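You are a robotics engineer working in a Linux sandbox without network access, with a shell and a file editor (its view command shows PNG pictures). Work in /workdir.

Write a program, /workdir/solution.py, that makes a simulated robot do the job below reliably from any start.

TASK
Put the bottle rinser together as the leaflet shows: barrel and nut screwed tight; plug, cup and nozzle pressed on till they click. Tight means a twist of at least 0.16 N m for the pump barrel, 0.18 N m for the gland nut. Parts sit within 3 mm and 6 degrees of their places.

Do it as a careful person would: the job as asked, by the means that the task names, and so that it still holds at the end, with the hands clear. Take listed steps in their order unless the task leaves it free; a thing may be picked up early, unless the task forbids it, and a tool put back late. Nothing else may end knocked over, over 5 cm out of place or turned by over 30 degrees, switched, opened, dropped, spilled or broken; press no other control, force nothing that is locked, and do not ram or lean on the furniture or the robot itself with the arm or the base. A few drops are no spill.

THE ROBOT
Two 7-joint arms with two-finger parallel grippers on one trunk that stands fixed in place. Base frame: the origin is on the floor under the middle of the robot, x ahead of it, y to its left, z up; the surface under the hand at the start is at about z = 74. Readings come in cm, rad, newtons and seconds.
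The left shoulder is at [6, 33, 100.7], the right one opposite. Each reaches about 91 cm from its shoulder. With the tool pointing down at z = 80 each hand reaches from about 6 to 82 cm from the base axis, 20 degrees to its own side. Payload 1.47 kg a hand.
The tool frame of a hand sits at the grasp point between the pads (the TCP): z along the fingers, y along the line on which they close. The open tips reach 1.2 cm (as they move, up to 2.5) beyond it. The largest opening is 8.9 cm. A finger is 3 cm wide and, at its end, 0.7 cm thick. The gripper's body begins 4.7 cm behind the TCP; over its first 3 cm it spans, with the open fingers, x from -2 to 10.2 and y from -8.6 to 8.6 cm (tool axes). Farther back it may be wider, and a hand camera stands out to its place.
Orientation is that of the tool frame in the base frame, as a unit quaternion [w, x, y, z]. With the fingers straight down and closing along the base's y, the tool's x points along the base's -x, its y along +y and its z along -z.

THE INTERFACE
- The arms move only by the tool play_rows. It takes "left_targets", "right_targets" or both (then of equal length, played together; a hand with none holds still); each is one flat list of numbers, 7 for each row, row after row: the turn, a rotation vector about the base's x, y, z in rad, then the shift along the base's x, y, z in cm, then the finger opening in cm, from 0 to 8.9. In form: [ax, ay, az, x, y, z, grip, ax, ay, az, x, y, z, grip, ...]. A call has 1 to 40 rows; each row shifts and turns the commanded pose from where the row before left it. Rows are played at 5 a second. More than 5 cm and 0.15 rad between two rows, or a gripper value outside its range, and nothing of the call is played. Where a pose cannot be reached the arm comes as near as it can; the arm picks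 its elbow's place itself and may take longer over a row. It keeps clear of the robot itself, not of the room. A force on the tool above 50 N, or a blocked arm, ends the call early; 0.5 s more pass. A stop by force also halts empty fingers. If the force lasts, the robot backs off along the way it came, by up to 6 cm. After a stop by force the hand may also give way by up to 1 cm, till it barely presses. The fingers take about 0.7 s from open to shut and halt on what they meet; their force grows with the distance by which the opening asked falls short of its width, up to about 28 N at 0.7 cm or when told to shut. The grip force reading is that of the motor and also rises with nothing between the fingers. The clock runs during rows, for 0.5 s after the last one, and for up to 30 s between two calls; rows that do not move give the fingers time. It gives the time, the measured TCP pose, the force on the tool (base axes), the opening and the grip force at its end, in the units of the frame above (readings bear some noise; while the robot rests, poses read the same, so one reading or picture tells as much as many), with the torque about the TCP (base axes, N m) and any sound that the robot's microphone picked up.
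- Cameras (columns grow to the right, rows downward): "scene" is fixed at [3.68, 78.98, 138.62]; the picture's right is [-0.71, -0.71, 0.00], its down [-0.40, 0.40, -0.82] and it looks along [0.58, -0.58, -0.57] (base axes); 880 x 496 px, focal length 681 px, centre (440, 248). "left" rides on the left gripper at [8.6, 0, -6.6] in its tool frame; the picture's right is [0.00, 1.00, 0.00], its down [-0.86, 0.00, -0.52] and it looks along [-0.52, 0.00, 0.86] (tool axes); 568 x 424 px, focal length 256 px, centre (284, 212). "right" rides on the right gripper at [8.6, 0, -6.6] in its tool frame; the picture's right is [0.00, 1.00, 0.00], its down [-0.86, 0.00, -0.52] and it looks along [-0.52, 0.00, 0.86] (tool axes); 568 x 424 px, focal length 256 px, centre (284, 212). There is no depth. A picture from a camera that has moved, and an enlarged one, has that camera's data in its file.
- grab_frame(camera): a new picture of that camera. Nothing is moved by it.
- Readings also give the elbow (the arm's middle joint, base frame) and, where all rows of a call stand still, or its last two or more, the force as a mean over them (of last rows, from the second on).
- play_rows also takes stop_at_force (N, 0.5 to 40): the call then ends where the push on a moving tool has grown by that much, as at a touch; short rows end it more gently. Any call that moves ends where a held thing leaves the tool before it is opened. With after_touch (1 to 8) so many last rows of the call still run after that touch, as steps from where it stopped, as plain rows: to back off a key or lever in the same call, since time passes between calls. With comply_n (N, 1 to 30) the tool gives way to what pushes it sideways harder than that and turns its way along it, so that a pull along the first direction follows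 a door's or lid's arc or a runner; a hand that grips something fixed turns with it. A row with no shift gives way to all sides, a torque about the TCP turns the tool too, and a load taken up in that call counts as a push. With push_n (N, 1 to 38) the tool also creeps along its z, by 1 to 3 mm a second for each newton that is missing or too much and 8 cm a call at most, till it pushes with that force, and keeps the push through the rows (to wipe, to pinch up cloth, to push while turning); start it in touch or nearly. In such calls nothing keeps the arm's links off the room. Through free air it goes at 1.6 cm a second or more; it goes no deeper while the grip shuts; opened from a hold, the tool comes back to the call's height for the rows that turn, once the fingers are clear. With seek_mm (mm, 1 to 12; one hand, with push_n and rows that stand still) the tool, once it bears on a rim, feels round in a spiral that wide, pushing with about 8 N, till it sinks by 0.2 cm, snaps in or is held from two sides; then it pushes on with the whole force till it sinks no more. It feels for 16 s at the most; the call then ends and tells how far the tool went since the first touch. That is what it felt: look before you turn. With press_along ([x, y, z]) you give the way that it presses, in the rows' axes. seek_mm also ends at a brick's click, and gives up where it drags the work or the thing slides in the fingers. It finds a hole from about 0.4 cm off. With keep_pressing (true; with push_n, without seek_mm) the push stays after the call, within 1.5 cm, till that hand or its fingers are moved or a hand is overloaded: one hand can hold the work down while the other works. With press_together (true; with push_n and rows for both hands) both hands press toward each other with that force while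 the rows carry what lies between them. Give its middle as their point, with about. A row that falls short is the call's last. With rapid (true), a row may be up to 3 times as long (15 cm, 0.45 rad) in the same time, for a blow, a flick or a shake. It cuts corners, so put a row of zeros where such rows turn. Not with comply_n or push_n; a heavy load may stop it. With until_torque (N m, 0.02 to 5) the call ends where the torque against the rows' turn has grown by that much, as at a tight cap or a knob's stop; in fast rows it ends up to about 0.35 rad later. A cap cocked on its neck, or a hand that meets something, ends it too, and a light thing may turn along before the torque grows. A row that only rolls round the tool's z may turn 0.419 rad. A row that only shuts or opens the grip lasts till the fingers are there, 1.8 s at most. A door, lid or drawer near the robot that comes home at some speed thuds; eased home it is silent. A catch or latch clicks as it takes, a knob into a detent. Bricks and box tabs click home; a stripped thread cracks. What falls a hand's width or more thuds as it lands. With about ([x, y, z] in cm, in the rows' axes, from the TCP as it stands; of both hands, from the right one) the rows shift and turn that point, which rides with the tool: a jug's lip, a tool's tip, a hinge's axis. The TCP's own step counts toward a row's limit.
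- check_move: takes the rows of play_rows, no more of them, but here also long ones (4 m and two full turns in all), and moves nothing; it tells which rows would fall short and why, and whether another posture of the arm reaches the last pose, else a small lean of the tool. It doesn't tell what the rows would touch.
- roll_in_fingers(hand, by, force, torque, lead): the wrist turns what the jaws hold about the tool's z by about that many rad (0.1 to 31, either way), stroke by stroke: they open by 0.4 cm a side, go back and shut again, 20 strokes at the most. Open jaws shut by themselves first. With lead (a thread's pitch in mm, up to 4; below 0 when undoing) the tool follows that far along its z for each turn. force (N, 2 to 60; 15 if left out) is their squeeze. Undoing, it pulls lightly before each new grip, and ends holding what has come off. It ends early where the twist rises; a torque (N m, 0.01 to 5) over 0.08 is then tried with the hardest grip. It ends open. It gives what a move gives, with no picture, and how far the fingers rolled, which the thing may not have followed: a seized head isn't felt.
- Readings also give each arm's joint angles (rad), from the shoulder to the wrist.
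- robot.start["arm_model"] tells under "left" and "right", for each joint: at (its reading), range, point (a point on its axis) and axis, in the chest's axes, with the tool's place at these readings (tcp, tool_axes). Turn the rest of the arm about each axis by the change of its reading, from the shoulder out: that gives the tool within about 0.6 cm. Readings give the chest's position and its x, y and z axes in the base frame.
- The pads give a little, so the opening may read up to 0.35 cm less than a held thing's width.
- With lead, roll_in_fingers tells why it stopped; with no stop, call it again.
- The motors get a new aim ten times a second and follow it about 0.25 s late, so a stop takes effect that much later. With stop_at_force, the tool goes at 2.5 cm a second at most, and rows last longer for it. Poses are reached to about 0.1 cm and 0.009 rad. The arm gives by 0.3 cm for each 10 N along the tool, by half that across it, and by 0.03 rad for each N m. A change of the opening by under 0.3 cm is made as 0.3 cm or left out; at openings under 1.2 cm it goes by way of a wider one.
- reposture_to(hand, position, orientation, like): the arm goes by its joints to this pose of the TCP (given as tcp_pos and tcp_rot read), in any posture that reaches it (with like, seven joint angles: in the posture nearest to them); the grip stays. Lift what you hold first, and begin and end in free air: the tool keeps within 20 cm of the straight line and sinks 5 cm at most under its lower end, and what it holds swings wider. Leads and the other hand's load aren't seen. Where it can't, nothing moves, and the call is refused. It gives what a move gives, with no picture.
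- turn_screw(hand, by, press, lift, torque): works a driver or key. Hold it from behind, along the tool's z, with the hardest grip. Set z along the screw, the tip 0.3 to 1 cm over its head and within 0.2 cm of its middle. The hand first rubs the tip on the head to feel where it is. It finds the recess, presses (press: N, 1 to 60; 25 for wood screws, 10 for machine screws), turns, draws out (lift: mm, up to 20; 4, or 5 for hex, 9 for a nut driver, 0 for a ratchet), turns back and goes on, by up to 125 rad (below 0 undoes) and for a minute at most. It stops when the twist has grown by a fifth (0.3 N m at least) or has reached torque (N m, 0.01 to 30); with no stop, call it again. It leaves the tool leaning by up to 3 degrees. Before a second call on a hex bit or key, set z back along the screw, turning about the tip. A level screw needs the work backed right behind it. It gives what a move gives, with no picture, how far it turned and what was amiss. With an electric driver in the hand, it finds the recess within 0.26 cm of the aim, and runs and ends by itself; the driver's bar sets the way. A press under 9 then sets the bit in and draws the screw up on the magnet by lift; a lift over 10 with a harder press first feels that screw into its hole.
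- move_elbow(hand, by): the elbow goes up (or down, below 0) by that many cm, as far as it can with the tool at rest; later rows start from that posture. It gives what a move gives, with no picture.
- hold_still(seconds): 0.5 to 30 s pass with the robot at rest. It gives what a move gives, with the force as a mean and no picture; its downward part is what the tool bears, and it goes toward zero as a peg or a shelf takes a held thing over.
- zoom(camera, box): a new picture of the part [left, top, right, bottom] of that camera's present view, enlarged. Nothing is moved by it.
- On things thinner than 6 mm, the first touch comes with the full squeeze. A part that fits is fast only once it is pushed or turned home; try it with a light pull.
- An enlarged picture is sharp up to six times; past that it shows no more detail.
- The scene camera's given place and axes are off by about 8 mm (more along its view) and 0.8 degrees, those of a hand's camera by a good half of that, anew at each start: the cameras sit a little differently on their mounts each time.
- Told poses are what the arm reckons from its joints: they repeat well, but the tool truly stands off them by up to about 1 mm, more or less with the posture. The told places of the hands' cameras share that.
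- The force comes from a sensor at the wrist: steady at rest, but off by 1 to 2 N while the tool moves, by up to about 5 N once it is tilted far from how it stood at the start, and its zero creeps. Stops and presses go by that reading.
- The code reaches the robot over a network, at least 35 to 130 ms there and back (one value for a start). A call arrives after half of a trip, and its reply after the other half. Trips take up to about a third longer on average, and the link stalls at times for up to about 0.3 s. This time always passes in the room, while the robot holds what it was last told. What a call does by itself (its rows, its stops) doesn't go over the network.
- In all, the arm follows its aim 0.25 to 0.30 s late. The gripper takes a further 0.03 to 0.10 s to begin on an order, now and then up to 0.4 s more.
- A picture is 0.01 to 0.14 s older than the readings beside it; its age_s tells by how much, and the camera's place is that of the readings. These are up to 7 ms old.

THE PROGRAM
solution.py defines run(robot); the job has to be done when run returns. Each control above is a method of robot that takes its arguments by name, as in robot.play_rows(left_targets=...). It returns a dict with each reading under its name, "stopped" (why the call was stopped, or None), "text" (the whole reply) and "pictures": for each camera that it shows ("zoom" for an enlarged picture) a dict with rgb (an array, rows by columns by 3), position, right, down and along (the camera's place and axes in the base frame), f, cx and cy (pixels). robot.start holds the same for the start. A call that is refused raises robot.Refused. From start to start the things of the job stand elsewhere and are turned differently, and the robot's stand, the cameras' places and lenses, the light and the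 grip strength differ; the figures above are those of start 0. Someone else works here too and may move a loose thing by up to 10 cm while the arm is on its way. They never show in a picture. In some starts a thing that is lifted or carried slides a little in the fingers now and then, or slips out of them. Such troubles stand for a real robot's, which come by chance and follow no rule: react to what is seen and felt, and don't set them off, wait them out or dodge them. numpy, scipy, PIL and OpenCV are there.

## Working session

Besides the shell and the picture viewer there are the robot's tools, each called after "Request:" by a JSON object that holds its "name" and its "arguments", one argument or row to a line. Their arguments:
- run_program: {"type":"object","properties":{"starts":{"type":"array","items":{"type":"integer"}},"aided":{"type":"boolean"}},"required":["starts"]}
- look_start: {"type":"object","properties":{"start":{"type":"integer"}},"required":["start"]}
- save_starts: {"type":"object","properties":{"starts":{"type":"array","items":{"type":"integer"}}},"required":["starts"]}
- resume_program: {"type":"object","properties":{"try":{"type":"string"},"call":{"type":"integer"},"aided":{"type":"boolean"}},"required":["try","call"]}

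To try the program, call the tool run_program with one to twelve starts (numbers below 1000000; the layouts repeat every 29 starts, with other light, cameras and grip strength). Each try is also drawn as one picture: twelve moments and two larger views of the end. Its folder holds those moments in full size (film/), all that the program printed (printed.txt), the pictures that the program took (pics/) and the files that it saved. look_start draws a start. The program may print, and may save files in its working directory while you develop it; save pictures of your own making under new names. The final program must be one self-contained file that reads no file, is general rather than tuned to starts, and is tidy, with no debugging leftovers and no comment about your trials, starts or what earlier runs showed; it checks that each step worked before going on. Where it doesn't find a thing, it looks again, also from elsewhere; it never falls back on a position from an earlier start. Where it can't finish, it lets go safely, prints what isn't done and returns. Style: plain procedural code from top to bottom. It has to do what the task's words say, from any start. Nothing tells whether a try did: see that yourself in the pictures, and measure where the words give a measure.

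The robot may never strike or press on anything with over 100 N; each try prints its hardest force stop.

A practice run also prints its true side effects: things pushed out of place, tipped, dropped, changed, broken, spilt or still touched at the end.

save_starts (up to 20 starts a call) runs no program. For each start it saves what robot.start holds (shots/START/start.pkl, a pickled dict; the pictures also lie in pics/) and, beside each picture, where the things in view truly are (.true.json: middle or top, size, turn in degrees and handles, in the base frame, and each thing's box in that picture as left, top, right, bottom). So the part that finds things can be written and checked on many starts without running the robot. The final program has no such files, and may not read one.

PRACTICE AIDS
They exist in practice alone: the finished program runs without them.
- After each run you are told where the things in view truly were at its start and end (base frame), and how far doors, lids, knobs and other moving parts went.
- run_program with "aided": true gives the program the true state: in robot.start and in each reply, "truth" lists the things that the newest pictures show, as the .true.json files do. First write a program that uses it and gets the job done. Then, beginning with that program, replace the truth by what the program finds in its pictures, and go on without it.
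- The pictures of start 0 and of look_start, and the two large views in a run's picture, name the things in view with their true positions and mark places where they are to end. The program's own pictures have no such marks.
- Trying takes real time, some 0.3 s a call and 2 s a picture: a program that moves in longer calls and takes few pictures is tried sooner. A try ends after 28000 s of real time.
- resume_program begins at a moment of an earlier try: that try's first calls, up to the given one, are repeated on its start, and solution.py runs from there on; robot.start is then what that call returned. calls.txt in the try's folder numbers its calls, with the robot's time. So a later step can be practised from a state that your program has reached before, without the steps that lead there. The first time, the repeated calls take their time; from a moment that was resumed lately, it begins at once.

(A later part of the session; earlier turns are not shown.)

```bash
cd /workdir && ls && wc -l src/*.py && cat src/a_head.py src/b_arm.py
```

```text
__pycache__
data
dev
lg.sh
mk.sh
pics
runs
shots
solution.py
src
start0
tmp
  182 src/a_head.py
  144 src/b_arm.py
  236 src/c_fit.py
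  316 src/d_find.py
  176 src/e_room.py
  208 src/f_look.py
  261 src/g_handle.py
  430 src/h_job.py
 1953 total
"""Puts the bottle rinser together in the order of its leaflet.

Lengths are in cm, angles in rad, forces in N. A pose is a 4 x 4 matrix; a part's pose has its
origin in the middle of its foot and its z along its axis.
"""
import heapq
from functools import cache
from itertools import chain, islice, permutations
from types import SimpleNamespace

import cv2
import numpy as np
from scipy.spatial.transform import Rotation

HANDS = ("left", "right")
SIDE = {"left": 1, "right": -1}
UP = np.array([0.0, 0.0, 1.0])
OPEN = 8.9
TABLE = 74.0
CAMERA_AXES = Rotation.from_euler("zy", [90, -31.146], degrees=True).as_matrix()

# Sections of the parts as (radius, height), running counter-clockwise round the material.
SECTIONS = {
    "bowl": [(0, 0), (.5, 0), (.5, .3), (7.3, .3), (7.78, .8), (8.68, 5.7), (8.98, 5.7), (8.98, 6), (8.38, 6),
             (7.45, 1.0), (7.2, .8), (2.2, .8), (2.2, 1.22), (2.07, 1.35), (1.09, 1.35),
             (1.09, 3.15), (1.03, 3.2), (0, 2.8)],
    "drain": [(.6, 0), (1, 0), (1, .8), (.7, .8), (.6, .7)],
    "strainer": [(2.305, 0), (2.695, 0), (2.695, 2.4), (2.305, 2.4)],
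    "plug": [(0, 0), (.48, 0), (.565, .1), (.565, .7), (.898, .7), (.898, 2.29), (.82, 2.37),
             (0, 2.37)],
    "seal": [(1.193, 0), (1.798, 0), (1.798, .45), (1.745, .5), (1.193, .5)],
    "barrel": [(1.16, 0), (1.71, 0), (1.71, 2.3), (1.71, 6.22), (1.42, 6.22), (1.42, 7.5),
               (1.27, 7.5), (1.16, 7.39)],
    "ball": [(.7 * np.sin(a), .7 - .7 * np.cos(a)) for a in np.linspace(0, np.pi, 7)],
    "spring": [(.9, 0), (1.075, 0), (1.075, 4.5), (.9, 4.5)],
    "plunger": [(0, 0), (1.11, 0), (1.11, .87), (.598, .87), (.598, 4.7), (.445, 4.7),
                (.445, 9.38), (.32, 9.48), (0, 9.48)],
    "bush": [(.665, 0), (1.112, 0), (1.112, .6), (1.456, .6), (1.456, .81), (1.405, .86),
             (.905, .86), (.905, 2.13), (.855, 2.18), (.665, 2.18)],
    "nut": [(1.5, 0), (2.103, 0), (2.103, 1.53), (2.05, 1.58), (.975, 1.58), (.975, 1.2),
            (1.5, 1.2)],
    "grid": [(7.56, 0), (8.2, 0), (8.2, .6), (8.96, .6), (8.96, .93), (7.56, .93)],
    "hub": [(2.34, .6), (2.75, .6), (2.75, 2.38), (2.34, 2.38)],
    "cup": [(.49, 0), (.955, 0), (.955, 1.2), (2.703, 2.41), (2.703, 3.62), (2.446, 3.62),
            (2.446, 2.58), (.49, 1.41)],
    "nozzle": [(0, 0), (.853, 0), (.853, 1.77), (.4, 2.6), (.149, 2.6), (0, 2.6)],
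}
SECTIONS = {name: np.array(s + s[:1], float).round(4) for name, s in SECTIONS.items()}

COLOURS = {"bowl": "red", "cup": "red", "seal": "orange", "plunger": "yellow", "bush": "green",
           "strainer": "blue", "nut": "blue", "plug": "black", "nozzle": "black", "grid": "white",
           "barrel": "white", "spring": "steel", "ball": "steel"}
BOARDS = {"pump board": (28, 25), "grid board": (29, 22)}
# The boards' pegs and rings as (x, y, radius, height, radius of the hole).
PEGS = {"pump board": [(10, 8.5, 1, 1.15, 0), (10, 0, 1.61, .85, 1.2), (10, -8.5, .4, 1.4, 0),
                       (0, 8.5, .3, .5, 0), (-10, 8.5, 1.03, .5, .63), (-10, 0, 1, .1, .6),
                       (-10, -8.5, .66, 1.4, 0)],
        "grid board": [(-10.85, -5, .93, .7, 0)]}
LEAFLET = np.array([(13.4, -21, 26.5), (0, -21, 0), (0, 21, 0), (13.4, 21, 26.5)])

rig = SimpleNamespace()
inverse = np.linalg.inv


class Trouble(Exception):
    """A step did not work out."""


class Lost(Trouble):
    """A part is gone, so trying again is of no use."""


def things(but=None):
    """The parts whose places are known, as (name, pose)."""
    fitted = [(name, shifted(rig.bowl, shift)) for name, shift in rig.fitted.items()]
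    return [(name, pose) for name, pose in [*rig.loose.items(), *fitted] if name != but]


# ---------------------------------------------------------------- geometry

def unit(vectors):
    return vectors / np.maximum(np.linalg.norm(vectors, axis=-1, keepdims=True), 1e-9)


def turn(vector):
    return cv2.Rodrigues(np.array(vector, float))[0]


def turn_vector(axes):
    return Rotation.from_matrix(axes).as_rotvec()


def frame(position=(0, 0, 0), axes=np.eye(3)):
    pose = np.eye(4)
    pose[:3, :3], pose[:3, 3] = axes, position
    return pose


def carry(pose, points):
    """Points given in the pose's frame, in the frame that the pose is given in."""
    return np.asarray(points, float) @ pose[:3, :3].T + pose[:3, 3]


def shifted(pose, shift):
    return frame(pose[:3, 3] + shift, pose[:3, :3])


def heading(azimuth):
    return np.array([np.cos(azimuth), np.sin(azimuth), 0.0])


def tipped(axis):
    """The shortest turn that takes the vertical to this axis."""
    hinge = np.cross(UP, axis) + [1e-8, 0, 0]
    return turn(hinge / np.linalg.norm(hinge) * np.arccos(np.clip(axis[2], -1, 1)))


def tilt_of(pose):
    return np.arccos(np.clip(pose[2, 2], -1, 1))


@cache
def height_of(name):
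    return SECTIONS["hub" if name == "grid" else name][:, 1].max()


def radius_of(name):
    return SECTIONS[name][:, 0].max()


@cache
def size_of(name):
    """The radius of a ball round the part."""
    return np.hypot(radius_of(name), height_of(name) / 2)


@cache
def surface_of(name, spacing):
    """Points all over the part, in its own frame."""
    section, rings = SECTIONS[name], []
    if name == "grid":
        section = np.r_[section[:-1], [(2.75, 0.93)], SECTIONS["hub"][2:]]
    for start, end in zip(section, section[1:]):
        count = int(np.linalg.norm(end - start) / spacing) + 1
        for radius, height in np.linspace(start, end, count, endpoint=False):
            angles = np.linspace(0, 2 * np.pi, int(6.3 * radius / spacing) + 1, endpoint=False)
            rings.append(np.c_[radius * np.cos(angles), radius * np.sin(angles), 0 * angles + height])
    return np.concatenate(rings)


def rim_of(board):
    return np.array([(1, 1, 0), (-1, 1, 0), (-1, -1, 0), (1, -1, 0), (1, 1, 0)]) * [*BOARDS[board], 0] / 2


def middle_of(name, pose):
    return carry(pose, UP * height_of(name) / 2)


def lowest_of(name, pose):
    radii, heights = SECTIONS[name].T
    return pose[2, 3] + (heights * pose[2, 2] - radii * np.sin(tilt_of(pose))).min()


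def pointing_down(position, yaw, pitch=0.0):
    """A tool pose with the fingers down; at yaw 0 the camera is on the robot's side."""
    return frame(position, turn(UP * yaw) @ turn([0, np.pi + pitch, 0]))


def tip_reach(opening):
    """How far the finger tips stand beyond the TCP; they swing on a parallel linkage."""
    return np.sqrt(5.5 ** 2 - (opening / 2 - 0.9) ** 2) - 3.0


def finger_boxes(opening):
    """Both fingers' pads, backs and links as (low corner, high corner) in the tool frame."""
    side, tip = opening / 2, tip_reach(opening)
    one = np.array([[(-1.5, side, tip - 3.9), (1.5, side + 0.7, tip)],
                    [(-0.9, side + 0.7, tip - 3.9), (0.9, side + 1.25, tip - 0.6)],
                    [(-1.6, side, -4.7), (1.6, side + 1.6, tip - 3.7)],
                    [(-1.6, side, -8.0), (1.6, 5.6 + 0.34 * opening, min(tip - 5.6, -3.6))]])
    return np.concatenate([one, np.sort(one * [1, -1, 1], axis=1)])


# ---------------------------------------------------------------- arms

def call(control, **arguments):
    reply = getattr(rig.robot, control)(**arguments)
    rig.reading.update(reply)
    rig.clicks += "snap" in reply["text"]
    return reply


def tool_pose(hand):
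    w, x, y, z = rig.reading[hand + "_tcp_rot"]
    return frame(rig.reading[hand + "_tcp_pos"], Rotation.from_quat([x, y, z, w]).as_matrix())


def opening_of(hand):
    return rig.reading[hand + "_finger_gap"]


def joints_of(hand):
    return np.array(rig.reading[hand + "_joint angles"])


def shoulder_of(hand):
    return carry(rig.chest, rig.arms[hand]["point"][0])


def arm_pose(hand, joints):
    """The tool's pose, and a point on and the direction of each joint's axis."""
    arm = rig.arms[hand]
    axes, origin = rig.chest[:3, :3], rig.chest[:3, 3]
    points, directions = [], []
    for point, axis, change in zip(arm["point"], arm["axis"], joints - arm["at"]):
        points.append(origin + axes @ point)
        directions.append(axes @ axis)
        axes = axes @ turn(axis * change)
        origin = points[-1] - axes @ point
    tool = frame(origin + axes @ arm["tcp"], axes @ arm["tool_axes"].T)
    return tool, np.array(points), np.array(directions)


def flange_of(hand, tool):
    """The way from the shoulder to the wrist."""
    return tool[:3, 3] - 24.7 * tool[:3, 2] - shoulder_of(hand)


def within_reach(hand, tool):
    return np.linalg.norm(flange_of(hand, tool)) < 73


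def posture_for(hand, goal):
    """Joint angles with the elbow up that reach the goal with room to spare, or None."""
    arm = rig.arms[hand]
    sense = np.sign(arm["axis"][0][2])
    flange = flange_of(hand, goal)
    if not within_reach(hand, goal):
        return None
    joints = np.array([sense * np.arctan2(flange[1], flange[0]), 0.4, 0, 1.6, 0, 1.1, 0])
    axes = arm_pose(hand, joints)[0][:3, :3]
    joints[6] = sense * np.arctan2(goal[:3, 0] @ axes[:, 1], goal[:3, 0] @ axes[:, 0])
    for _ in range(30):
        tool, points, directions = arm_pose(hand, joints)
        error = np.r_[goal[:3, 3] - tool[:3, 3], 20 * turn_vector(goal[:3, :3] @ tool[:3, :3].T)]
        if np.abs(error).max() < 0.02:
            break
        slopes = np.r_[np.cross(directions, tool[:3, 3] - points).T, 20 * directions.T]
        eased = slopes * [1, 1, 0.02, 1, 0.2, 1, 1]
        step = eased.T @ np.linalg.solve(slopes @ eased.T + 0.1 * np.eye(6), error)
        joints += step * min(1, 0.4 / max(np.abs(step).max(), 1e-9))
    else:
        return None
    joints[6] = (joints[6] + np.pi) % (2 * np.pi) - np.pi
    spare = np.minimum(joints - arm["range"][:, 0], arm["range"][:, 1] - joints)
    if spare.min() < 0.15 or joints[3] < 0.7 or abs(joints[4]) > 1.9:
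        return None
    return joints


def difference(pose, other):
    """The turn and the shift that take the other pose to this one."""
    return np.r_[turn_vector(pose[:3, :3] @ other[:3, :3].T), pose[:3, 3] - other[:3, 3]]


def after_row(pose, row):
    return frame(pose[:3, 3] + row[3:6], turn(row[:3]) @ pose[:3, :3])


def rows_through(hand, poses, step):
    rows, last = [], rig.aim[hand]
    for pose in poses:
        change = difference(pose, last)
        count = max(np.linalg.norm(change[3:]) / step, np.linalg.norm(change[:3]) / 0.14, 1)
        count = int(np.ceil(count))
        rows += [np.r_[change / count, rig.grip[hand]]] * count
        last = pose
    return rows


def reset_aim(hand):
    rig.aim[hand], rig.aim_weight[hand] = tool_pose(hand), 0.5


def play(hand, rows, **options):
    """Plays rows of one hand and keeps track of the pose that the arm aims at."""
    for first in range(0, len(rows), 40):
        batch = rows[first:first + 40]
        reply = call("play_rows", **{hand + "_targets": np.ravel(batch).tolist()}, **options)
        for row in batch:
            rig.aim[hand] = after_row(rig.aim[hand], row)
        off = np.linalg.norm(difference(tool_pose(hand), rig.aim[hand]) * np.repeat([15, 1], 3))
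        if reply["stopped"] or "push_n" in options or off > 0.7:
            reset_aim(hand)
        if reply["stopped"]:
            break
    return reply


def move(hand, goal, step=3.5, **options):
    return play(hand, rows_through(hand, [goal], step), **options)


def rest(hand, seconds=0.5):
    """Lets the arm settle; gives the force on the tool. The readings refine the arm's aim."""
    force = np.array(call("hold_still", seconds=seconds)[hand + "_mean force"])
    rig.aim_weight[hand] = min(rig.aim_weight[hand] + 1, 4)
    off = difference(tool_pose(hand), rig.aim[hand])
    rig.aim[hand] = after_row(rig.aim[hand], off / rig.aim_weight[hand])
    return force


def still_rows(hand, count):
    return [np.r_[np.zeros(6), rig.grip[hand]]] * count


def set_grip(hand, opening):
    rig.grip[hand] = float(np.clip(opening, 0, OPEN))
    return play(hand, still_rows(hand, 2))


def reposture(hand, goal, joints):
    x, y, z, w = Rotation.from_matrix(goal[:3, :3]).as_quat().tolist()
    call("reposture_to", hand=hand, position=goal[:3, 3].tolist(), orientation=[w, x, y, z],
         like=joints.tolist())
    reset_aim(hand)
```

```bash
cd /workdir && cat src/c_fit.py src/d_find.py
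```

```text
# ---------------------------------------------------------------- pictures

def camera_pose(picture):
    left, _, right = np.linalg.svd(np.array([picture[k] for k in ("right", "down", "along")]).T)
    return frame(picture["position"], left @ right)


def view_of(hand, picture):
    """A hand camera's picture with its calibrated camera and the tool's pose."""
    tool = frame(rig.reading[hand + "_tcp_pos"], camera_pose(picture)[:3, :3] @ CAMERA_AXES.T)
    return SimpleNamespace(hand=hand, rgb=picture["rgb"], f=picture["f"], blurred={}, tool=tool,
                           centre=np.array([picture["cx"], picture["cy"]]) - 0.5,
                           camera=tool @ rig.mount[hand], opening=opening_of(hand))


def project(view, points):
    local = carry(inverse(view.camera), points)
    return view.centre + view.f * local[..., :2] / np.maximum(local[..., 2:], 0.1)


def zoom_on(hand, middle, radius):
    """An enlarged picture that shows a ball of this radius round the middle."""
    size, f = rig.picture_size[hand], rig.focal[hand]
    local = carry(inverse(tool_pose(hand) @ rig.mount[hand]), middle)
    depth = max(local[2], 1.0)
    half = size * np.clip(f * radius * np.linalg.norm(local) / depth ** 2 / size[1], 1 / 12, 0.5)
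    centre = np.clip(size / 2 + f * local[:2] / depth, half, size - half)
    box = np.clip(np.r_[centre - half, centre + half], 0, np.r_[size, size])
    return view_of(hand, call("zoom", camera=hand, box=box.tolist())["pictures"]["zoom"])


def blurred(view, sigma):
    level = int(np.clip(round(2 * np.log2(sigma / 0.7)), 0, 8))
    if level not in view.blurred:
        view.blurred[level] = cv2.GaussianBlur(view.rgb.astype(np.float32), (0, 0),
                                               0.7 * 2 ** (level / 2))
    return view.blurred[level]


def sample(image, pixels):
    return cv2.remap(image, pixels.astype(np.float32), None, cv2.INTER_LINEAR,
                     borderMode=cv2.BORDER_REPLICATE)


# ---------------------------------------------------------------- fitting a part to its edges

ON_TABLE = (1, 1, 1e-4, 1e-4, 1e-4, 0.05)
SETTLED = (0.5, 0.5, 0.002, 0.001, 0.001, 0.2)
UPRIGHT = (1, 1, 1, 1e-4, 1e-4, 1e-4)
FREE = (0.5, 0.5, 0.5, 0.2, 0.2, 0.2)


def behind_section(section, points, eye):
    """Which points a body of revolution hides from the eye, all in the body's frame."""
    ray = eye - points
    rise = np.where(np.abs(ray[:, 2:]) < 1e-3, 1e-3, ray[:, 2:])
    (radius, height), (widen, climb) = section[:-1].T, np.diff(section, axis=0).T
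    first, further = (height - points[:, 2:]) / rise, climb / rise
    x, y = points[:, :1] + first * ray[:, :1], points[:, 1:2] + first * ray[:, 1:2]
    dx, dy = further * ray[:, :1], further * ray[:, 1:2]
    a = dx * dx + dy * dy - widen * widen
    a = np.where(np.abs(a) < 1e-12, 1e-12, a)
    b = x * dx + y * dy - radius * widen
    square = b * b - a * (x * x + y * y - radius * radius)
    hidden = np.zeros(a.shape, bool)
    for sign in (-1, 1):
        share = (-b + sign * np.sqrt(np.maximum(square, 0))) / a
        along = first + share * further
        hidden |= (square > 0) & (share >= 0) & (share <= 1) & (along > 1e-4) & (along < 1)
    return hidden.any(axis=1)


def behind_parts(parts, points, eye):
    hidden, rays = np.zeros(len(points), bool), unit(points - eye)
    for name, pose in parts:
        middle = middle_of(name, pose) - eye
        near = ~hidden & (middle @ middle - (rays @ middle) ** 2 < size_of(name) ** 2)
        if near.any():
            to_part = inverse(pose)
            hidden[near] = behind_section(SECTIONS[name], carry(to_part, points[near]), carry(to_part, eye))
    return hidden


def behind_fingers(view, points, margin=0.05):
    to_tool = inverse(view.tool)
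    eye = carry(to_tool, view.camera[:3, 3])
    ray = (carry(to_tool, points) - eye + 1e-9)[:, None, None]
    ends = (finger_boxes(view.opening) + [[-margin], [margin]] - eye) / ray
    enter, leave = ends.min(axis=2).max(axis=2), ends.max(axis=2).min(axis=2)
    return ((enter < leave) & (enter > 0) & (enter < 1)).any(axis=1)


def section_edges(section, eye):
    """Points and directions of a body's creases and outline that the eye sees, in its frame."""
    steps = np.diff(section, axis=0)
    normals = unit(np.c_[steps[:, 1], -steps[:, 0]])
    found = []
    for index, ((radius, height), (widen, climb)) in enumerate(zip(section, steps)):
        if radius > 0:
            angles = np.linspace(0, 2 * np.pi, int(np.clip(40 * radius, 24, 120)), endpoint=False)
            normal = unit(normals[index] + normals[index - 1] + 1e-6)
            found.append(np.c_[angles, np.tile([radius, height, *normal, 0, 1, 0],
                                               (len(angles), 1))])
        if climb > 0.2:
            cosine = (radius + widen * (eye[2] - height) / climb) / (np.hypot(*eye[:2]) + 1e-6)
            shares = np.linspace(0.1, 0.9, int(np.clip(7 * np.hypot(widen, climb), 2, 30)))
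            for sign in (-1, 1) if abs(cosine) < 1 else ():
                angle = np.arctan2(eye[1], eye[0]) + sign * np.arccos(cosine)
                found.append(np.c_[np.full(len(shares), angle),
                                   section[index] + shares[:, None] * steps[index],
                                   np.tile([*normals[index], widen, 0, climb], (len(shares), 1))])
    angles, radii, heights, outward, upward, *direction = np.concatenate(found).T[:, :, None]
    out = np.c_[np.cos(angles), np.sin(angles), 0 * angles]
    points = radii * out + heights * UP
    directions = direction[0] * out + direction[1] * np.cross(UP, out) + direction[2] * UP
    seen = ~behind_section(section, points + 0.006 * (outward * out + upward * UP), eye)
    return points[seen], unit(directions[seen])


def line_edges(corners):
    points = np.linspace(corners[:-1], corners[1:], 60, axis=1)
    return points.reshape(-1, 3), np.repeat(unit(np.diff(corners, axis=0)), 60, axis=0)


def part_edges(name, eye):
    """The edges of a part that the eye sees, in the part's frame."""
    if name == "leaflet":
        return line_edges(LEAFLET)
    if name in BOARDS:
        points, directions = line_edges(rim_of(name))
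        facing = (np.cross(directions, UP) * (eye - points)).sum(axis=1) > 0
        return np.r_[points, points[facing] - UP], np.r_[directions, directions[facing]]
    if name == "ball":
        angles = np.linspace(0, 2 * np.pi, 60, endpoint=False)
        ring = np.array([heading(a) for a in angles]) @ tipped(unit(eye - 0.7 * UP)).T
        return 0.7 * (UP + ring), np.cross(unit(eye), ring)
    points, directions = section_edges(SECTIONS[name], eye)
    if name == "grid":
        more = section_edges(SECTIONS["hub"], eye)
        seen = ~behind_section(SECTIONS["hub"], points, eye) & (points[:, 2] > 0.5)
        return np.r_[points[seen], more[0]], np.r_[directions[seen], more[1]]
    return points, directions


def edges_in(view, name, pose, others=()):
    """The part's edges in the base frame, less those that are hidden or outside the picture."""
    eye = view.camera[:3, 3]
    points, directions = part_edges(name, carry(inverse(pose), eye))
    points, directions = carry(pose, points), directions @ pose[:3, :3].T
    pixels = project(view, points)
    seen = ((pixels > 3) & (pixels < np.array(view.rgb.shape[1::-1]) - 4)).all(axis=1)
    seen &= ~behind_fingers(view, points)
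    seen[seen] = ~behind_parts(others, points[seen], eye)
    return points[seen], directions[seen]


def match_edges(view, points, directions, reach):
    """Looks across each model edge for an edge of the picture, about this far.

    Gives the way across the edge in space, how far the picture's edge lies that way, and its
    strength from 0 to 1.
    """
    if not len(points):
        return np.zeros((0, 3)), np.zeros(0), np.zeros(0)
    pixels = project(view, points)
    along = unit(project(view, points + 0.01 * directions) - pixels)
    across = np.c_[-along[:, 1], along[:, 0]]
    depth = (points - view.camera[:3, 3]) @ view.camera[:3, 2]
    slope = np.c_[across * view.f, -(across * (pixels - view.centre)).sum(axis=1)]
    slope = slope @ view.camera[:3, :3].T / depth[:, None]
    scale = np.linalg.norm(slope, axis=1)
    step = max(reach * np.median(scale) / 7, 0.5)
    offsets = np.arange(-9, 10) * step
    line = pixels[:, None] + across[:, None] * offsets[:, None]
    colours = np.mean([sample(blurred(view, 0.9 * step), line + along[:, None] * aside)
                       for aside in np.array([-1.5, 0, 1.5]) * max(step, 1.5)], axis=0)
    change = np.linalg.norm(colours[:, 2:] - colours[:, :-2], axis=2)
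    before, here, after = change[:, :-2], change[:, 1:-1], change[:, 2:]
    where = offsets[2:-2] + step * (after - before) / np.maximum(4 * here - 2 * (after + before), 1e-6)
    strength = here ** 2 / (here ** 2 + 8 ** 2) * (here >= before) * (here >= after)
    best = (strength * here ** 0.3 * np.exp(-0.5 * (where / (3.5 * step)) ** 2)).argmax(axis=1)
    pick = np.arange(len(best)), best
    return slope / scale[:, None], np.where(strength[pick] > 0, where[pick], 0) / scale, strength[pick]


def robust_step(slopes, misses, strengths, reach, slack, so_far):
    """The change of the unknowns that best removes the misses, with outliers weighed down."""
    change = np.zeros(len(slack))
    for tolerance in reach * np.array([1, 0.5, 0.33, 0.33]):
        weights = strengths / (1 + ((misses - slopes @ change) / tolerance) ** 2) ** 2 / (2 * reach) ** 2
        change = np.linalg.solve(slopes.T @ (slopes * weights[:, None]) + np.diag(slack ** -2.0),
                                 slopes.T @ (weights * misses) - so_far / slack ** 2)
    return change


def motion_slopes(points, ways, basis):
    """How far points go along their ways as they shift along and turn about the basis's axes."""
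    return np.c_[ways @ basis[:3, :3], np.cross(points - basis[:3, 3], ways) @ basis[:3, :3]]


def nudge(change):
    return frame(change[:3], turn(change[3:]))


def fit(name, pose, views, reaches, slack, basis=None, others=()):
    """Moves a part's pose onto its edges in the views, looking less and less far.

    The slack says how freely it shifts along and turns about the axes of the basis.
    """
    if basis is None:
        basis = frame(middle_of(name, pose) if name in SECTIONS else pose[:3, 3])
    start, total = pose, np.zeros(6)
    for reach in np.repeat(reaches, 2):
        slopes, misses, strengths = [], [], []
        for view in views:
            points, directions = edges_in(view, name, pose, others)
            ways, miss, strength = match_edges(view, points, directions, reach)
            slopes.append(motion_slopes(points, ways, basis @ frame(total[:3])))
            misses.append(miss)
            strengths.append(strength)
        total += robust_step(np.concatenate(slopes), np.concatenate(misses),
                             np.concatenate(strengths), reach, np.array(slack, float), total)
        pose = basis @ nudge(total) @ inverse(basis) @ start
    return pose


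def agreement(name, pose, view, others=()):
    """The share of the part's visible edges that lie on an edge of the picture."""
    points, directions = edges_in(view, name, pose, others)
    if len(points) < 20:
        return 0.0
    tolerance = max(0.03, 1.2 * np.linalg.norm(pose[:3, 3] - view.camera[:3, 3]) / view.f)
    _, misses, strengths = match_edges(view, points, directions, 1.5 * tolerance)
    return float(np.mean(strengths * np.exp(-0.5 * (misses / tolerance) ** 2)))


# ---------------------------------------------------------------- finding the boards and the leaflet

def polygons_of(view, clouds):
    """A mask of the picture that covers each of these convex clouds of points."""
    mask = np.zeros(view.rgb.shape[:2], np.uint8)
    for cloud in clouds:
        pixels = np.clip(project(view, cloud), -2e4, 2e4).astype(np.int32)
        cv2.fillConvexPoly(mask, cv2.convexHull(pixels), 1)
    return mask


def corners_of(box):
    return np.stack(np.meshgrid(*np.transpose(box)), axis=-1).reshape(-1, 3)


def finger_mask(view):
    boxes = finger_boxes(view.opening) + [[-0.12], [0.12]]
    boxes[..., 2] = np.maximum(boxes[..., 2], -5.5)
    return polygons_of(view, [carry(view.tool, corners_of(box)) for box in boxes])


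def plan_view(views, level):
    """The mean of the views' pictures, laid on a level plane; rows run along x, columns along y."""
    points = np.stack(np.meshgrid(np.arange(20, 105, 0.25), np.arange(-60, 80, 0.25), [level],
                                  indexing="ij"), axis=-1)[:, :, 0]
    total = np.full(points.shape[:2] + (4,), 1e-6)
    for view in views:
        free = np.pad(1.0 - finger_mask(view)[1:-1, 1:-1], 1)
        colours = np.log(blurred(view, 1.4) + 4)
        colours -= np.median(colours[free > 0], axis=0)
        layer = sample(np.dstack([colours * free[..., None], free]), project(view, points))
        total += layer * (unit(view.camera[:3, 3] - points)[..., 2:] ** 4)
    return (total[..., :3] / total[..., 3:]).astype(np.float32)


def find_rectangle(plan, size, level, sides, taken=()):
    """Where a rectangle's rim is highest in the plan, against what lies outside these sides."""
    x, y = np.mgrid[-100:101, -100:101] * 0.25
    best = (-np.inf,)
    for yaw in np.radians(np.arange(-24, 25, 1.5)):
        along, across = x * np.cos(yaw) + y * np.sin(yaw), y * np.cos(yaw) - x * np.sin(yaw)
        beyond = np.array([-along, along, -across, across]) - np.repeat(size, 2)[:, None, None] / 2
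        outside, wanted = beyond.max(axis=0), np.isin(beyond.argmax(axis=0), sides)
        pattern = -np.sign(outside) * np.clip(1.3 - np.abs(outside), 0, 0.5) * wanted
        score = cv2.filter2D(plan, -1, (pattern - pattern.sum() * abs(pattern) / abs(pattern).sum()))
        for pose in taken:
            spot = np.round((pose[1::-1, 3] - [-60, 20]) / 0.25).astype(int)
            cv2.circle(score, spot.tolist(), 80, -1e9, -1)
        row, column = np.unravel_index(score.argmax(), score.shape)
        if score[row, column] > best[0]:
            best = score[row, column], frame([20 + row / 4, column / 4 - 60, level], turn(UP * yaw))
    return best[1]


def find_furniture(views):
    plan = plan_view(views, TABLE + 1)
    wooden = np.abs(plan[..., 0] + plan[..., 2] - 2 * plan[..., 1]) < 0.25
    brown = np.clip(plan[..., 0] - plan[..., 1], -0.1, 0.15) * 3 - np.clip(plan[..., 1], -0.8, 0.3)
    brown = np.where(wooden, brown, 0.3).astype(np.float32)
    rig.boards = {}
    for name, size in BOARDS.items():
        pose = find_rectangle(brown, size, TABLE + 1, (0, 1, 2, 3), rig.boards.values())
        fits = [fit(name, pose @ frame([0, aside, 0]), views, (0.3, 0.12), ON_TABLE)
                for aside in (-0.6, 0, 0.6)]
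        rig.boards[name] = max(fits, key=lambda f: sum(agreement(name, f, view) for view in views))
    plan = plan_view(views, TABLE)
    pale = np.clip(plan[..., 2] - plan[..., 0], 0, 0.2) * (np.arange(len(plan)) > 220)[:, None]
    pose = find_rectangle(pale.astype(np.float32), (6, 42), TABLE, (0, 2, 3)) @ frame([-3, 0, 0])
    rig.leaflet = fit("leaflet", pose, views, (0.5, 0.25, 0.12), ON_TABLE)
    rig.ground = np.full(MAP_SHAPE, TABLE, np.float32)
    for name, pose in rig.boards.items():
        paint(rig.ground, carry(pose, rim_of(name)), TABLE + 1)
        for x, y, radius, height, hole in PEGS[name]:
            paint(rig.ground, carry(pose, [x, y, 0] + radius * CIRCLE), TABLE + 1 + height)
            if hole:
                paint(rig.ground, carry(pose, [x, y, 0] + hole * CIRCLE), TABLE + 1)
    for share in np.linspace(0, 1, 120):
        x, y, z = share * LEAFLET[0] + (1 - share) * LEAFLET[1]
        paint(rig.ground, carry(rig.leaflet, [(x, y, 0), (x, -y, 0), (20, -y, 0), (20, y, 0)]), TABLE + z)


# ---------------------------------------------------------------- height maps

MAP_CORNER, MAP_SHAPE, MAP_CELL = np.array([0, -90]), (1200, 1900), 0.1
CIRCLE = np.array([heading(angle) for angle in np.linspace(0, 2 * np.pi, 32, endpoint=False)])


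def cells_of(points):
    cells = np.round((points[..., :2] - MAP_CORNER) / MAP_CELL).astype(np.int32)
    cells = np.clip(cells, 0, np.array(MAP_SHAPE) - 1)
    return cells[..., 0], cells[..., 1]


def paint(heights, corners, height):
    cv2.fillConvexPoly(heights, np.stack(cells_of(corners)[::-1], axis=1), float(height))


def floor_under(points):
    """The height of what a thing would lie on at these places."""
    floor = rig.ground[cells_of(points)]
    if "bowl" in rig.fitted:
        inside = np.linalg.norm(points[..., :2] - rig.bowl[:2, 3], axis=-1) < 8
        floor = np.where(inside, TABLE + (6.4 if "grid" in rig.fitted else 0.8), floor)
    return floor


def rest_error(name, pose):
    """How far the part floats over what it could lie on, or is sunk into it."""
    points = carry(pose, surface_of(name, 0.08 * size_of(name)))
    gaps = points[:, 2] - floor_under(points + 0.2 * CIRCLE[::8, None])
    return max(gaps.min(), -gaps.max(axis=0).min(), 0)


# ---------------------------------------------------------------- finding the parts

def scale_of(view):
    """About how many pixels a cm takes on the table."""
    ray = view.camera[:3, :3] @ np.r_[(view.rgb.shape[1::-1] - 2 * view.centre) / 2 / view.f, 1]
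    return view.f * -ray[2] / (view.camera[2, 3] - TABLE - 2)


def colour_masks(view, colour):
    """Masks of what looks like this colour, from a lenient one to a strict one."""
    picture = np.log(blurred(view, scale_of(view) / 40) + 4)
    red, blue = picture[..., 0] - picture[..., 1], picture[..., 2] - picture[..., 1]
    if colour == "red":
        return [(red > 0.3) & (red + blue > level) for level in (0.25, 0.5)]
    if colour == "orange":
        return [(red > level) & (red + blue < 0.35) & (2 * red + blue > 0) for level in (0.48, 0.56)]
    if colour == "yellow":
        return [(blue < level) & (red > 0) & (red < 0.55) for level in (-0.65, -0.9)]
    if colour == "green":
        return [(red < level) & (blue < 0) for level in (0.0, -0.15)]
    if colour == "blue":
        return [(blue > level) & (blue > red + level) for level in (-0.12, -0.03, 0.08)]
    if colour == "black":
        return [(picture.max(axis=2) < np.log(level)) & (abs(red + blue) < 0.25) & (blue < 0.1)
                for level in (80, 64, 50, 40, 31)]
    if colour == "white":
        pale = blue - red
        plain = (abs(red + blue) < 0.2) & (pale < 0)
        return [plain & (pale > level) for level in np.median(pale) + np.arange(-0.03, 0.3, 0.04)]
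    speckles = speckle_in(view), speckle_in(view, cv2.MORPH_BLACKHAT)
    return [speckle > level for speckle in speckles for level in (0.07, 0.12, 0.2, 0.33)]


def disc(radius):
    return cv2.getStructuringElement(cv2.MORPH_ELLIPSE, (2 * int(radius) + 3,) * 2)


def speckle_in(view, kind=cv2.MORPH_TOPHAT):
    """How much the picture glitters round each pixel, as bright steel does."""
    scale = scale_of(view)
    grey = np.log(blurred(view, scale / 45)[..., 1] + 10)
    glints = cv2.morphologyEx(grey, kind, disc(0.12 * scale))
    return cv2.morphologyEx(glints, cv2.MORPH_CLOSE, disc(0.2 * scale))


def outlines_in(view, colour, covered):
    """Each patch of the colour as the planes through the eye that touch it from all sides.

    A plane is (normal, offset, weight); it weighs little where something cuts the patch off.
    """
    cut = cv2.dilate(np.pad(covered[1:-1, 1:-1], 1, constant_values=1), np.ones((7, 7)))
    sides = np.array([heading(a)[:2] for a in np.arange(24) * np.pi / 12])
    speck = disc((0.1 if colour == "steel" else 0.04) * scale_of(view))
    outlines = []
    for mask in colour_masks(view, colour):
        mask = cv2.morphologyEx((mask & (covered == 0)).astype(np.uint8), cv2.MORPH_OPEN, speck)
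        for contour in cv2.findContours(mask, cv2.RETR_LIST, cv2.CHAIN_APPROX_SIMPLE)[0]:
            if cv2.contourArea(contour, True) < -(0.4 * scale_of(view)) ** 2:
                touch = contour[(contour[:, 0] @ sides.T).argmax(axis=0), 0]
                offsets = ((touch - view.centre) * sides).sum(axis=1) + 0.5
                normals = unit(np.c_[sides, -offsets / view.f]) @ view.camera[:3, :3].T
                weights = np.where(cut[touch[:, 1], touch[:, 0]], 1e-3, 1.0)
                outlines.append(np.c_[normals, normals @ view.camera[:3, 3], weights])
    return outlines


def extent_of(name, axes, normals):
    """How far a part with each of these axes reaches from its middle along each normal."""
    section = SECTIONS[name] if name != "grid" else np.r_[SECTIONS[name], SECTIONS["hub"]]
    radii, heights = cv2.convexHull(section.astype(np.float32))[:, 0].T
    cosines = (axes @ normals.T)[..., None]
    return (cosines * (heights - height_of(name) / 2)
            + np.sqrt(np.maximum(1 - cosines ** 2, 0)) * radii).max(axis=2)


def axes_to_try(name, count):
    """Axes spread evenly over all the ways that the part may lie; the first is upright."""
    lowest = {"bowl": 1, "grid": 0.9, "seal": 0, "strainer": 0, "spring": 0}.get(name, -1)
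    rises = np.linspace(1, lowest, int(count * (1 - lowest) / 2) + 1)
    angles, flat = 2.39996 * np.arange(len(rises)), np.sqrt(1 - rises ** 2)
    return np.c_[flat * np.cos(angles), flat * np.sin(angles), rises]


def fit_outline(name, planes, axes, floor=TABLE + 0.6, firmness=0.02):
    """For each axis, where the part's middle lies within the planes, and how well it fits."""
    planes = np.r_[planes, [[0, 0, -1, -floor, firmness]]]
    normals, weights = planes[:, :3], planes[:, 4]
    wanted = planes[:, 3] - extent_of(name, axes, normals)
    tolerance = 0.07 + 0.025 * size_of(name)
    trust = np.ones_like(wanted)
    for width in (8, 4, 2, 1.5):
        weighted = (trust * weights)[:, None] * normals.T
        middles = np.linalg.solve(weighted @ normals, weighted @ wanted[..., None])[..., 0]
        misses = (middles @ normals.T - wanted) / tolerance
        trust = 1 / (1 + (misses / width) ** 2) ** 2
        trust[:, -1] = 1
    quality = (1 / (1 + misses[:, :-1] ** 2)) @ weights[:-1] / (0.3 + 0.7 * weights[:-1]).sum()
    return middles, quality / (1 + (misses[:, -1] * tolerance / 2.5) ** 4)


def pose_from(name, middle, axis):
    return frame(middle - axis * height_of(name) / 2, tipped(axis))


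def covered_in(view, name):
    """Where the fingers, or things that could be taken for the part, are in the picture."""
    clouds = [carry(rig.leaflet, LEAFLET)] if COLOURS[name] in ("white", "steel") else []
    if name == "ball":
        clouds += [(carry(pose, surface_of(other, 0.5)) + 0.25 * CIRCLE[::8, None]).reshape(-1, 3)
                   for other, pose in things("ball")
                   if other != "bowl" and in_sight(view, pose[:3, 3], 1)]
    return finger_mask(view) | polygons_of(view, clouds)


def on_table(point):
    return 20 < point[0] < 95 and abs(point[1]) < 75 and rig.ground[cells_of(point)] < TABLE + 4


def sightings_of(name, views):
    """Patches in the shape of the part as (quality, middle, view's index, planes), best first."""
    found, axes = [], axes_to_try(name, 150)
    for index, view in enumerate(views):
        for planes in outlines_in(view, COLOURS[name], covered_in(view, name)):
            if fit_outline(name, planes, axes[::12])[1].max() > 0.1:
                middles, quality = fit_outline(name, planes, axes)
                found.append((quality.max(), middles[quality.argmax()], index, planes))
    found = [s for s in found if s[0] > 0.25 and on_table(s[1])]
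    return sorted(found, key=lambda s: -s[0])


def in_sight(view, point, share=0.48):
    pixel = project(view, point) / view.rgb.shape[1::-1]
    return (abs(pixel - 0.5) < share).all() and not behind_fingers(view, point[None], 0.2)[0]


def ball_places(views):
    """Small pale and glittering spots as (score, pose), best first."""
    points = np.stack(np.meshgrid(np.arange(24, 88, 0.15), np.arange(-55, 65, 0.15), [0],
                                  indexing="ij"), axis=-1)[:, :, 0]
    floor = cv2.morphologyEx(floor_under(points), cv2.MORPH_OPEN, disc(8))
    points[..., 2] = floor + 0.95
    total, count = np.zeros((2,) + floor.shape)
    for view in views:
        picture = np.log(blurred(view, 1) + 4)
        free = np.pad(1 - covered_in(view, "ball")[1:-1, 1:-1], 1).astype(np.float32)
        pale = np.clip(picture[..., 2] - picture[..., 0], -0.8, 0)
        pale, glitter, free = np.moveaxis(sample(np.dstack([pale, speckle_in(view), free]),
                                                 project(view, points)), 2, 0)
        pale, glitter = (cv2.morphologyEx(cv2.GaussianBlur(layer, (0, 0), 1.6), cv2.MORPH_TOPHAT, disc(6))
                         for layer in (pale, glitter))
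        free = cv2.erode(free, disc(1))
        total += np.tanh(3.2 * np.sqrt(pale * glitter)) * free
        count += free
    score, found = total / np.maximum(count, 1.5), []
    for _ in range(5):
        best = np.unravel_index(score.argmax(), score.shape)
        found.append((score[best], frame([*points[best][:2], floor[best]])))
        cv2.circle(score, (int(best[1]), int(best[0])), 12, 0, -1)
    return found


def best_pose(name, planes, views, presence):
    """The pose that best explains the planes and the views' edges, as (score, pose)."""
    axes, options = axes_to_try(name, 3000), []
    middles, quality = fit_outline(name, planes, axes)
    left = quality * (quality > 0.6 * quality.max())
    while left.max() > 0 and len(options) < 4:
        best = left.argmax()
        left *= axes @ axes[best] < 0.9
        options.append((quality[best], pose_from(name, middles[best], axes[best]), FREE))
    for floor in np.unique(floor_under(middles[quality.argmax()] + CIRCLE))[:3]:
        for chosen in (axes[:1], np.r_[CIRCLE, CIRCLE @ turn(UP * np.pi / 32)]):
            middles, quality = fit_outline(name, planes, chosen, floor, 1e4)
            best = quality.argmax()
            if quality[best] > 0.4 * options[0][0]:
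                options.append((quality[best], pose_from(name, middles[best], chosen[best]), SETTLED))
    results = []
    for quality, pose, slack in options:
        score = quality * presence
        if name != "spring":
            pose = fit(name, pose, views, (0.25, 0.12, 0.06), slack)
            score = 0.3 * score + 0.7 * np.mean([agreement(name, pose, view) for view in views])
        score *= 0.3 + 0.7 * np.mean([in_sight(view, middle_of(name, pose), 0.5) for view in views])
        score *= 1 - 0.4 * min(rest_error(name, pose), 0.7) - 0.08 * (pose[2, 2] < -0.7)
        results.append((score * (1.05 if slack == SETTLED else 1), pose))
    return max(results, key=lambda result: result[0])


def locate(name, views):
    """The part's most likely poses in these views as (score, pose), best first."""
    if name == "ball":
        return ball_places(views)
    sightings, results = sightings_of(name, views), []
    while sightings and len(results) < 4:
        spot = sightings[0][1]
        near = [(s[3][:, :3] @ spot - s[3][:, 3]).max() < 0.4 or s is sightings[0] for s in sightings]
        group = {s[2]: s[3] for s, close in reversed(list(zip(sightings, near))) if close}
        sightings = [s for s, close in zip(sightings, near) if not close]
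        seeing = [view for index, view in enumerate(views) if index in group or in_sight(view, spot)]
        presence = len(group) / max(len(seeing), 2)
        results.append(best_pose(name, np.concatenate(list(group.values())), seeing, presence))
    return sorted(results, key=lambda result: -result[0])
```

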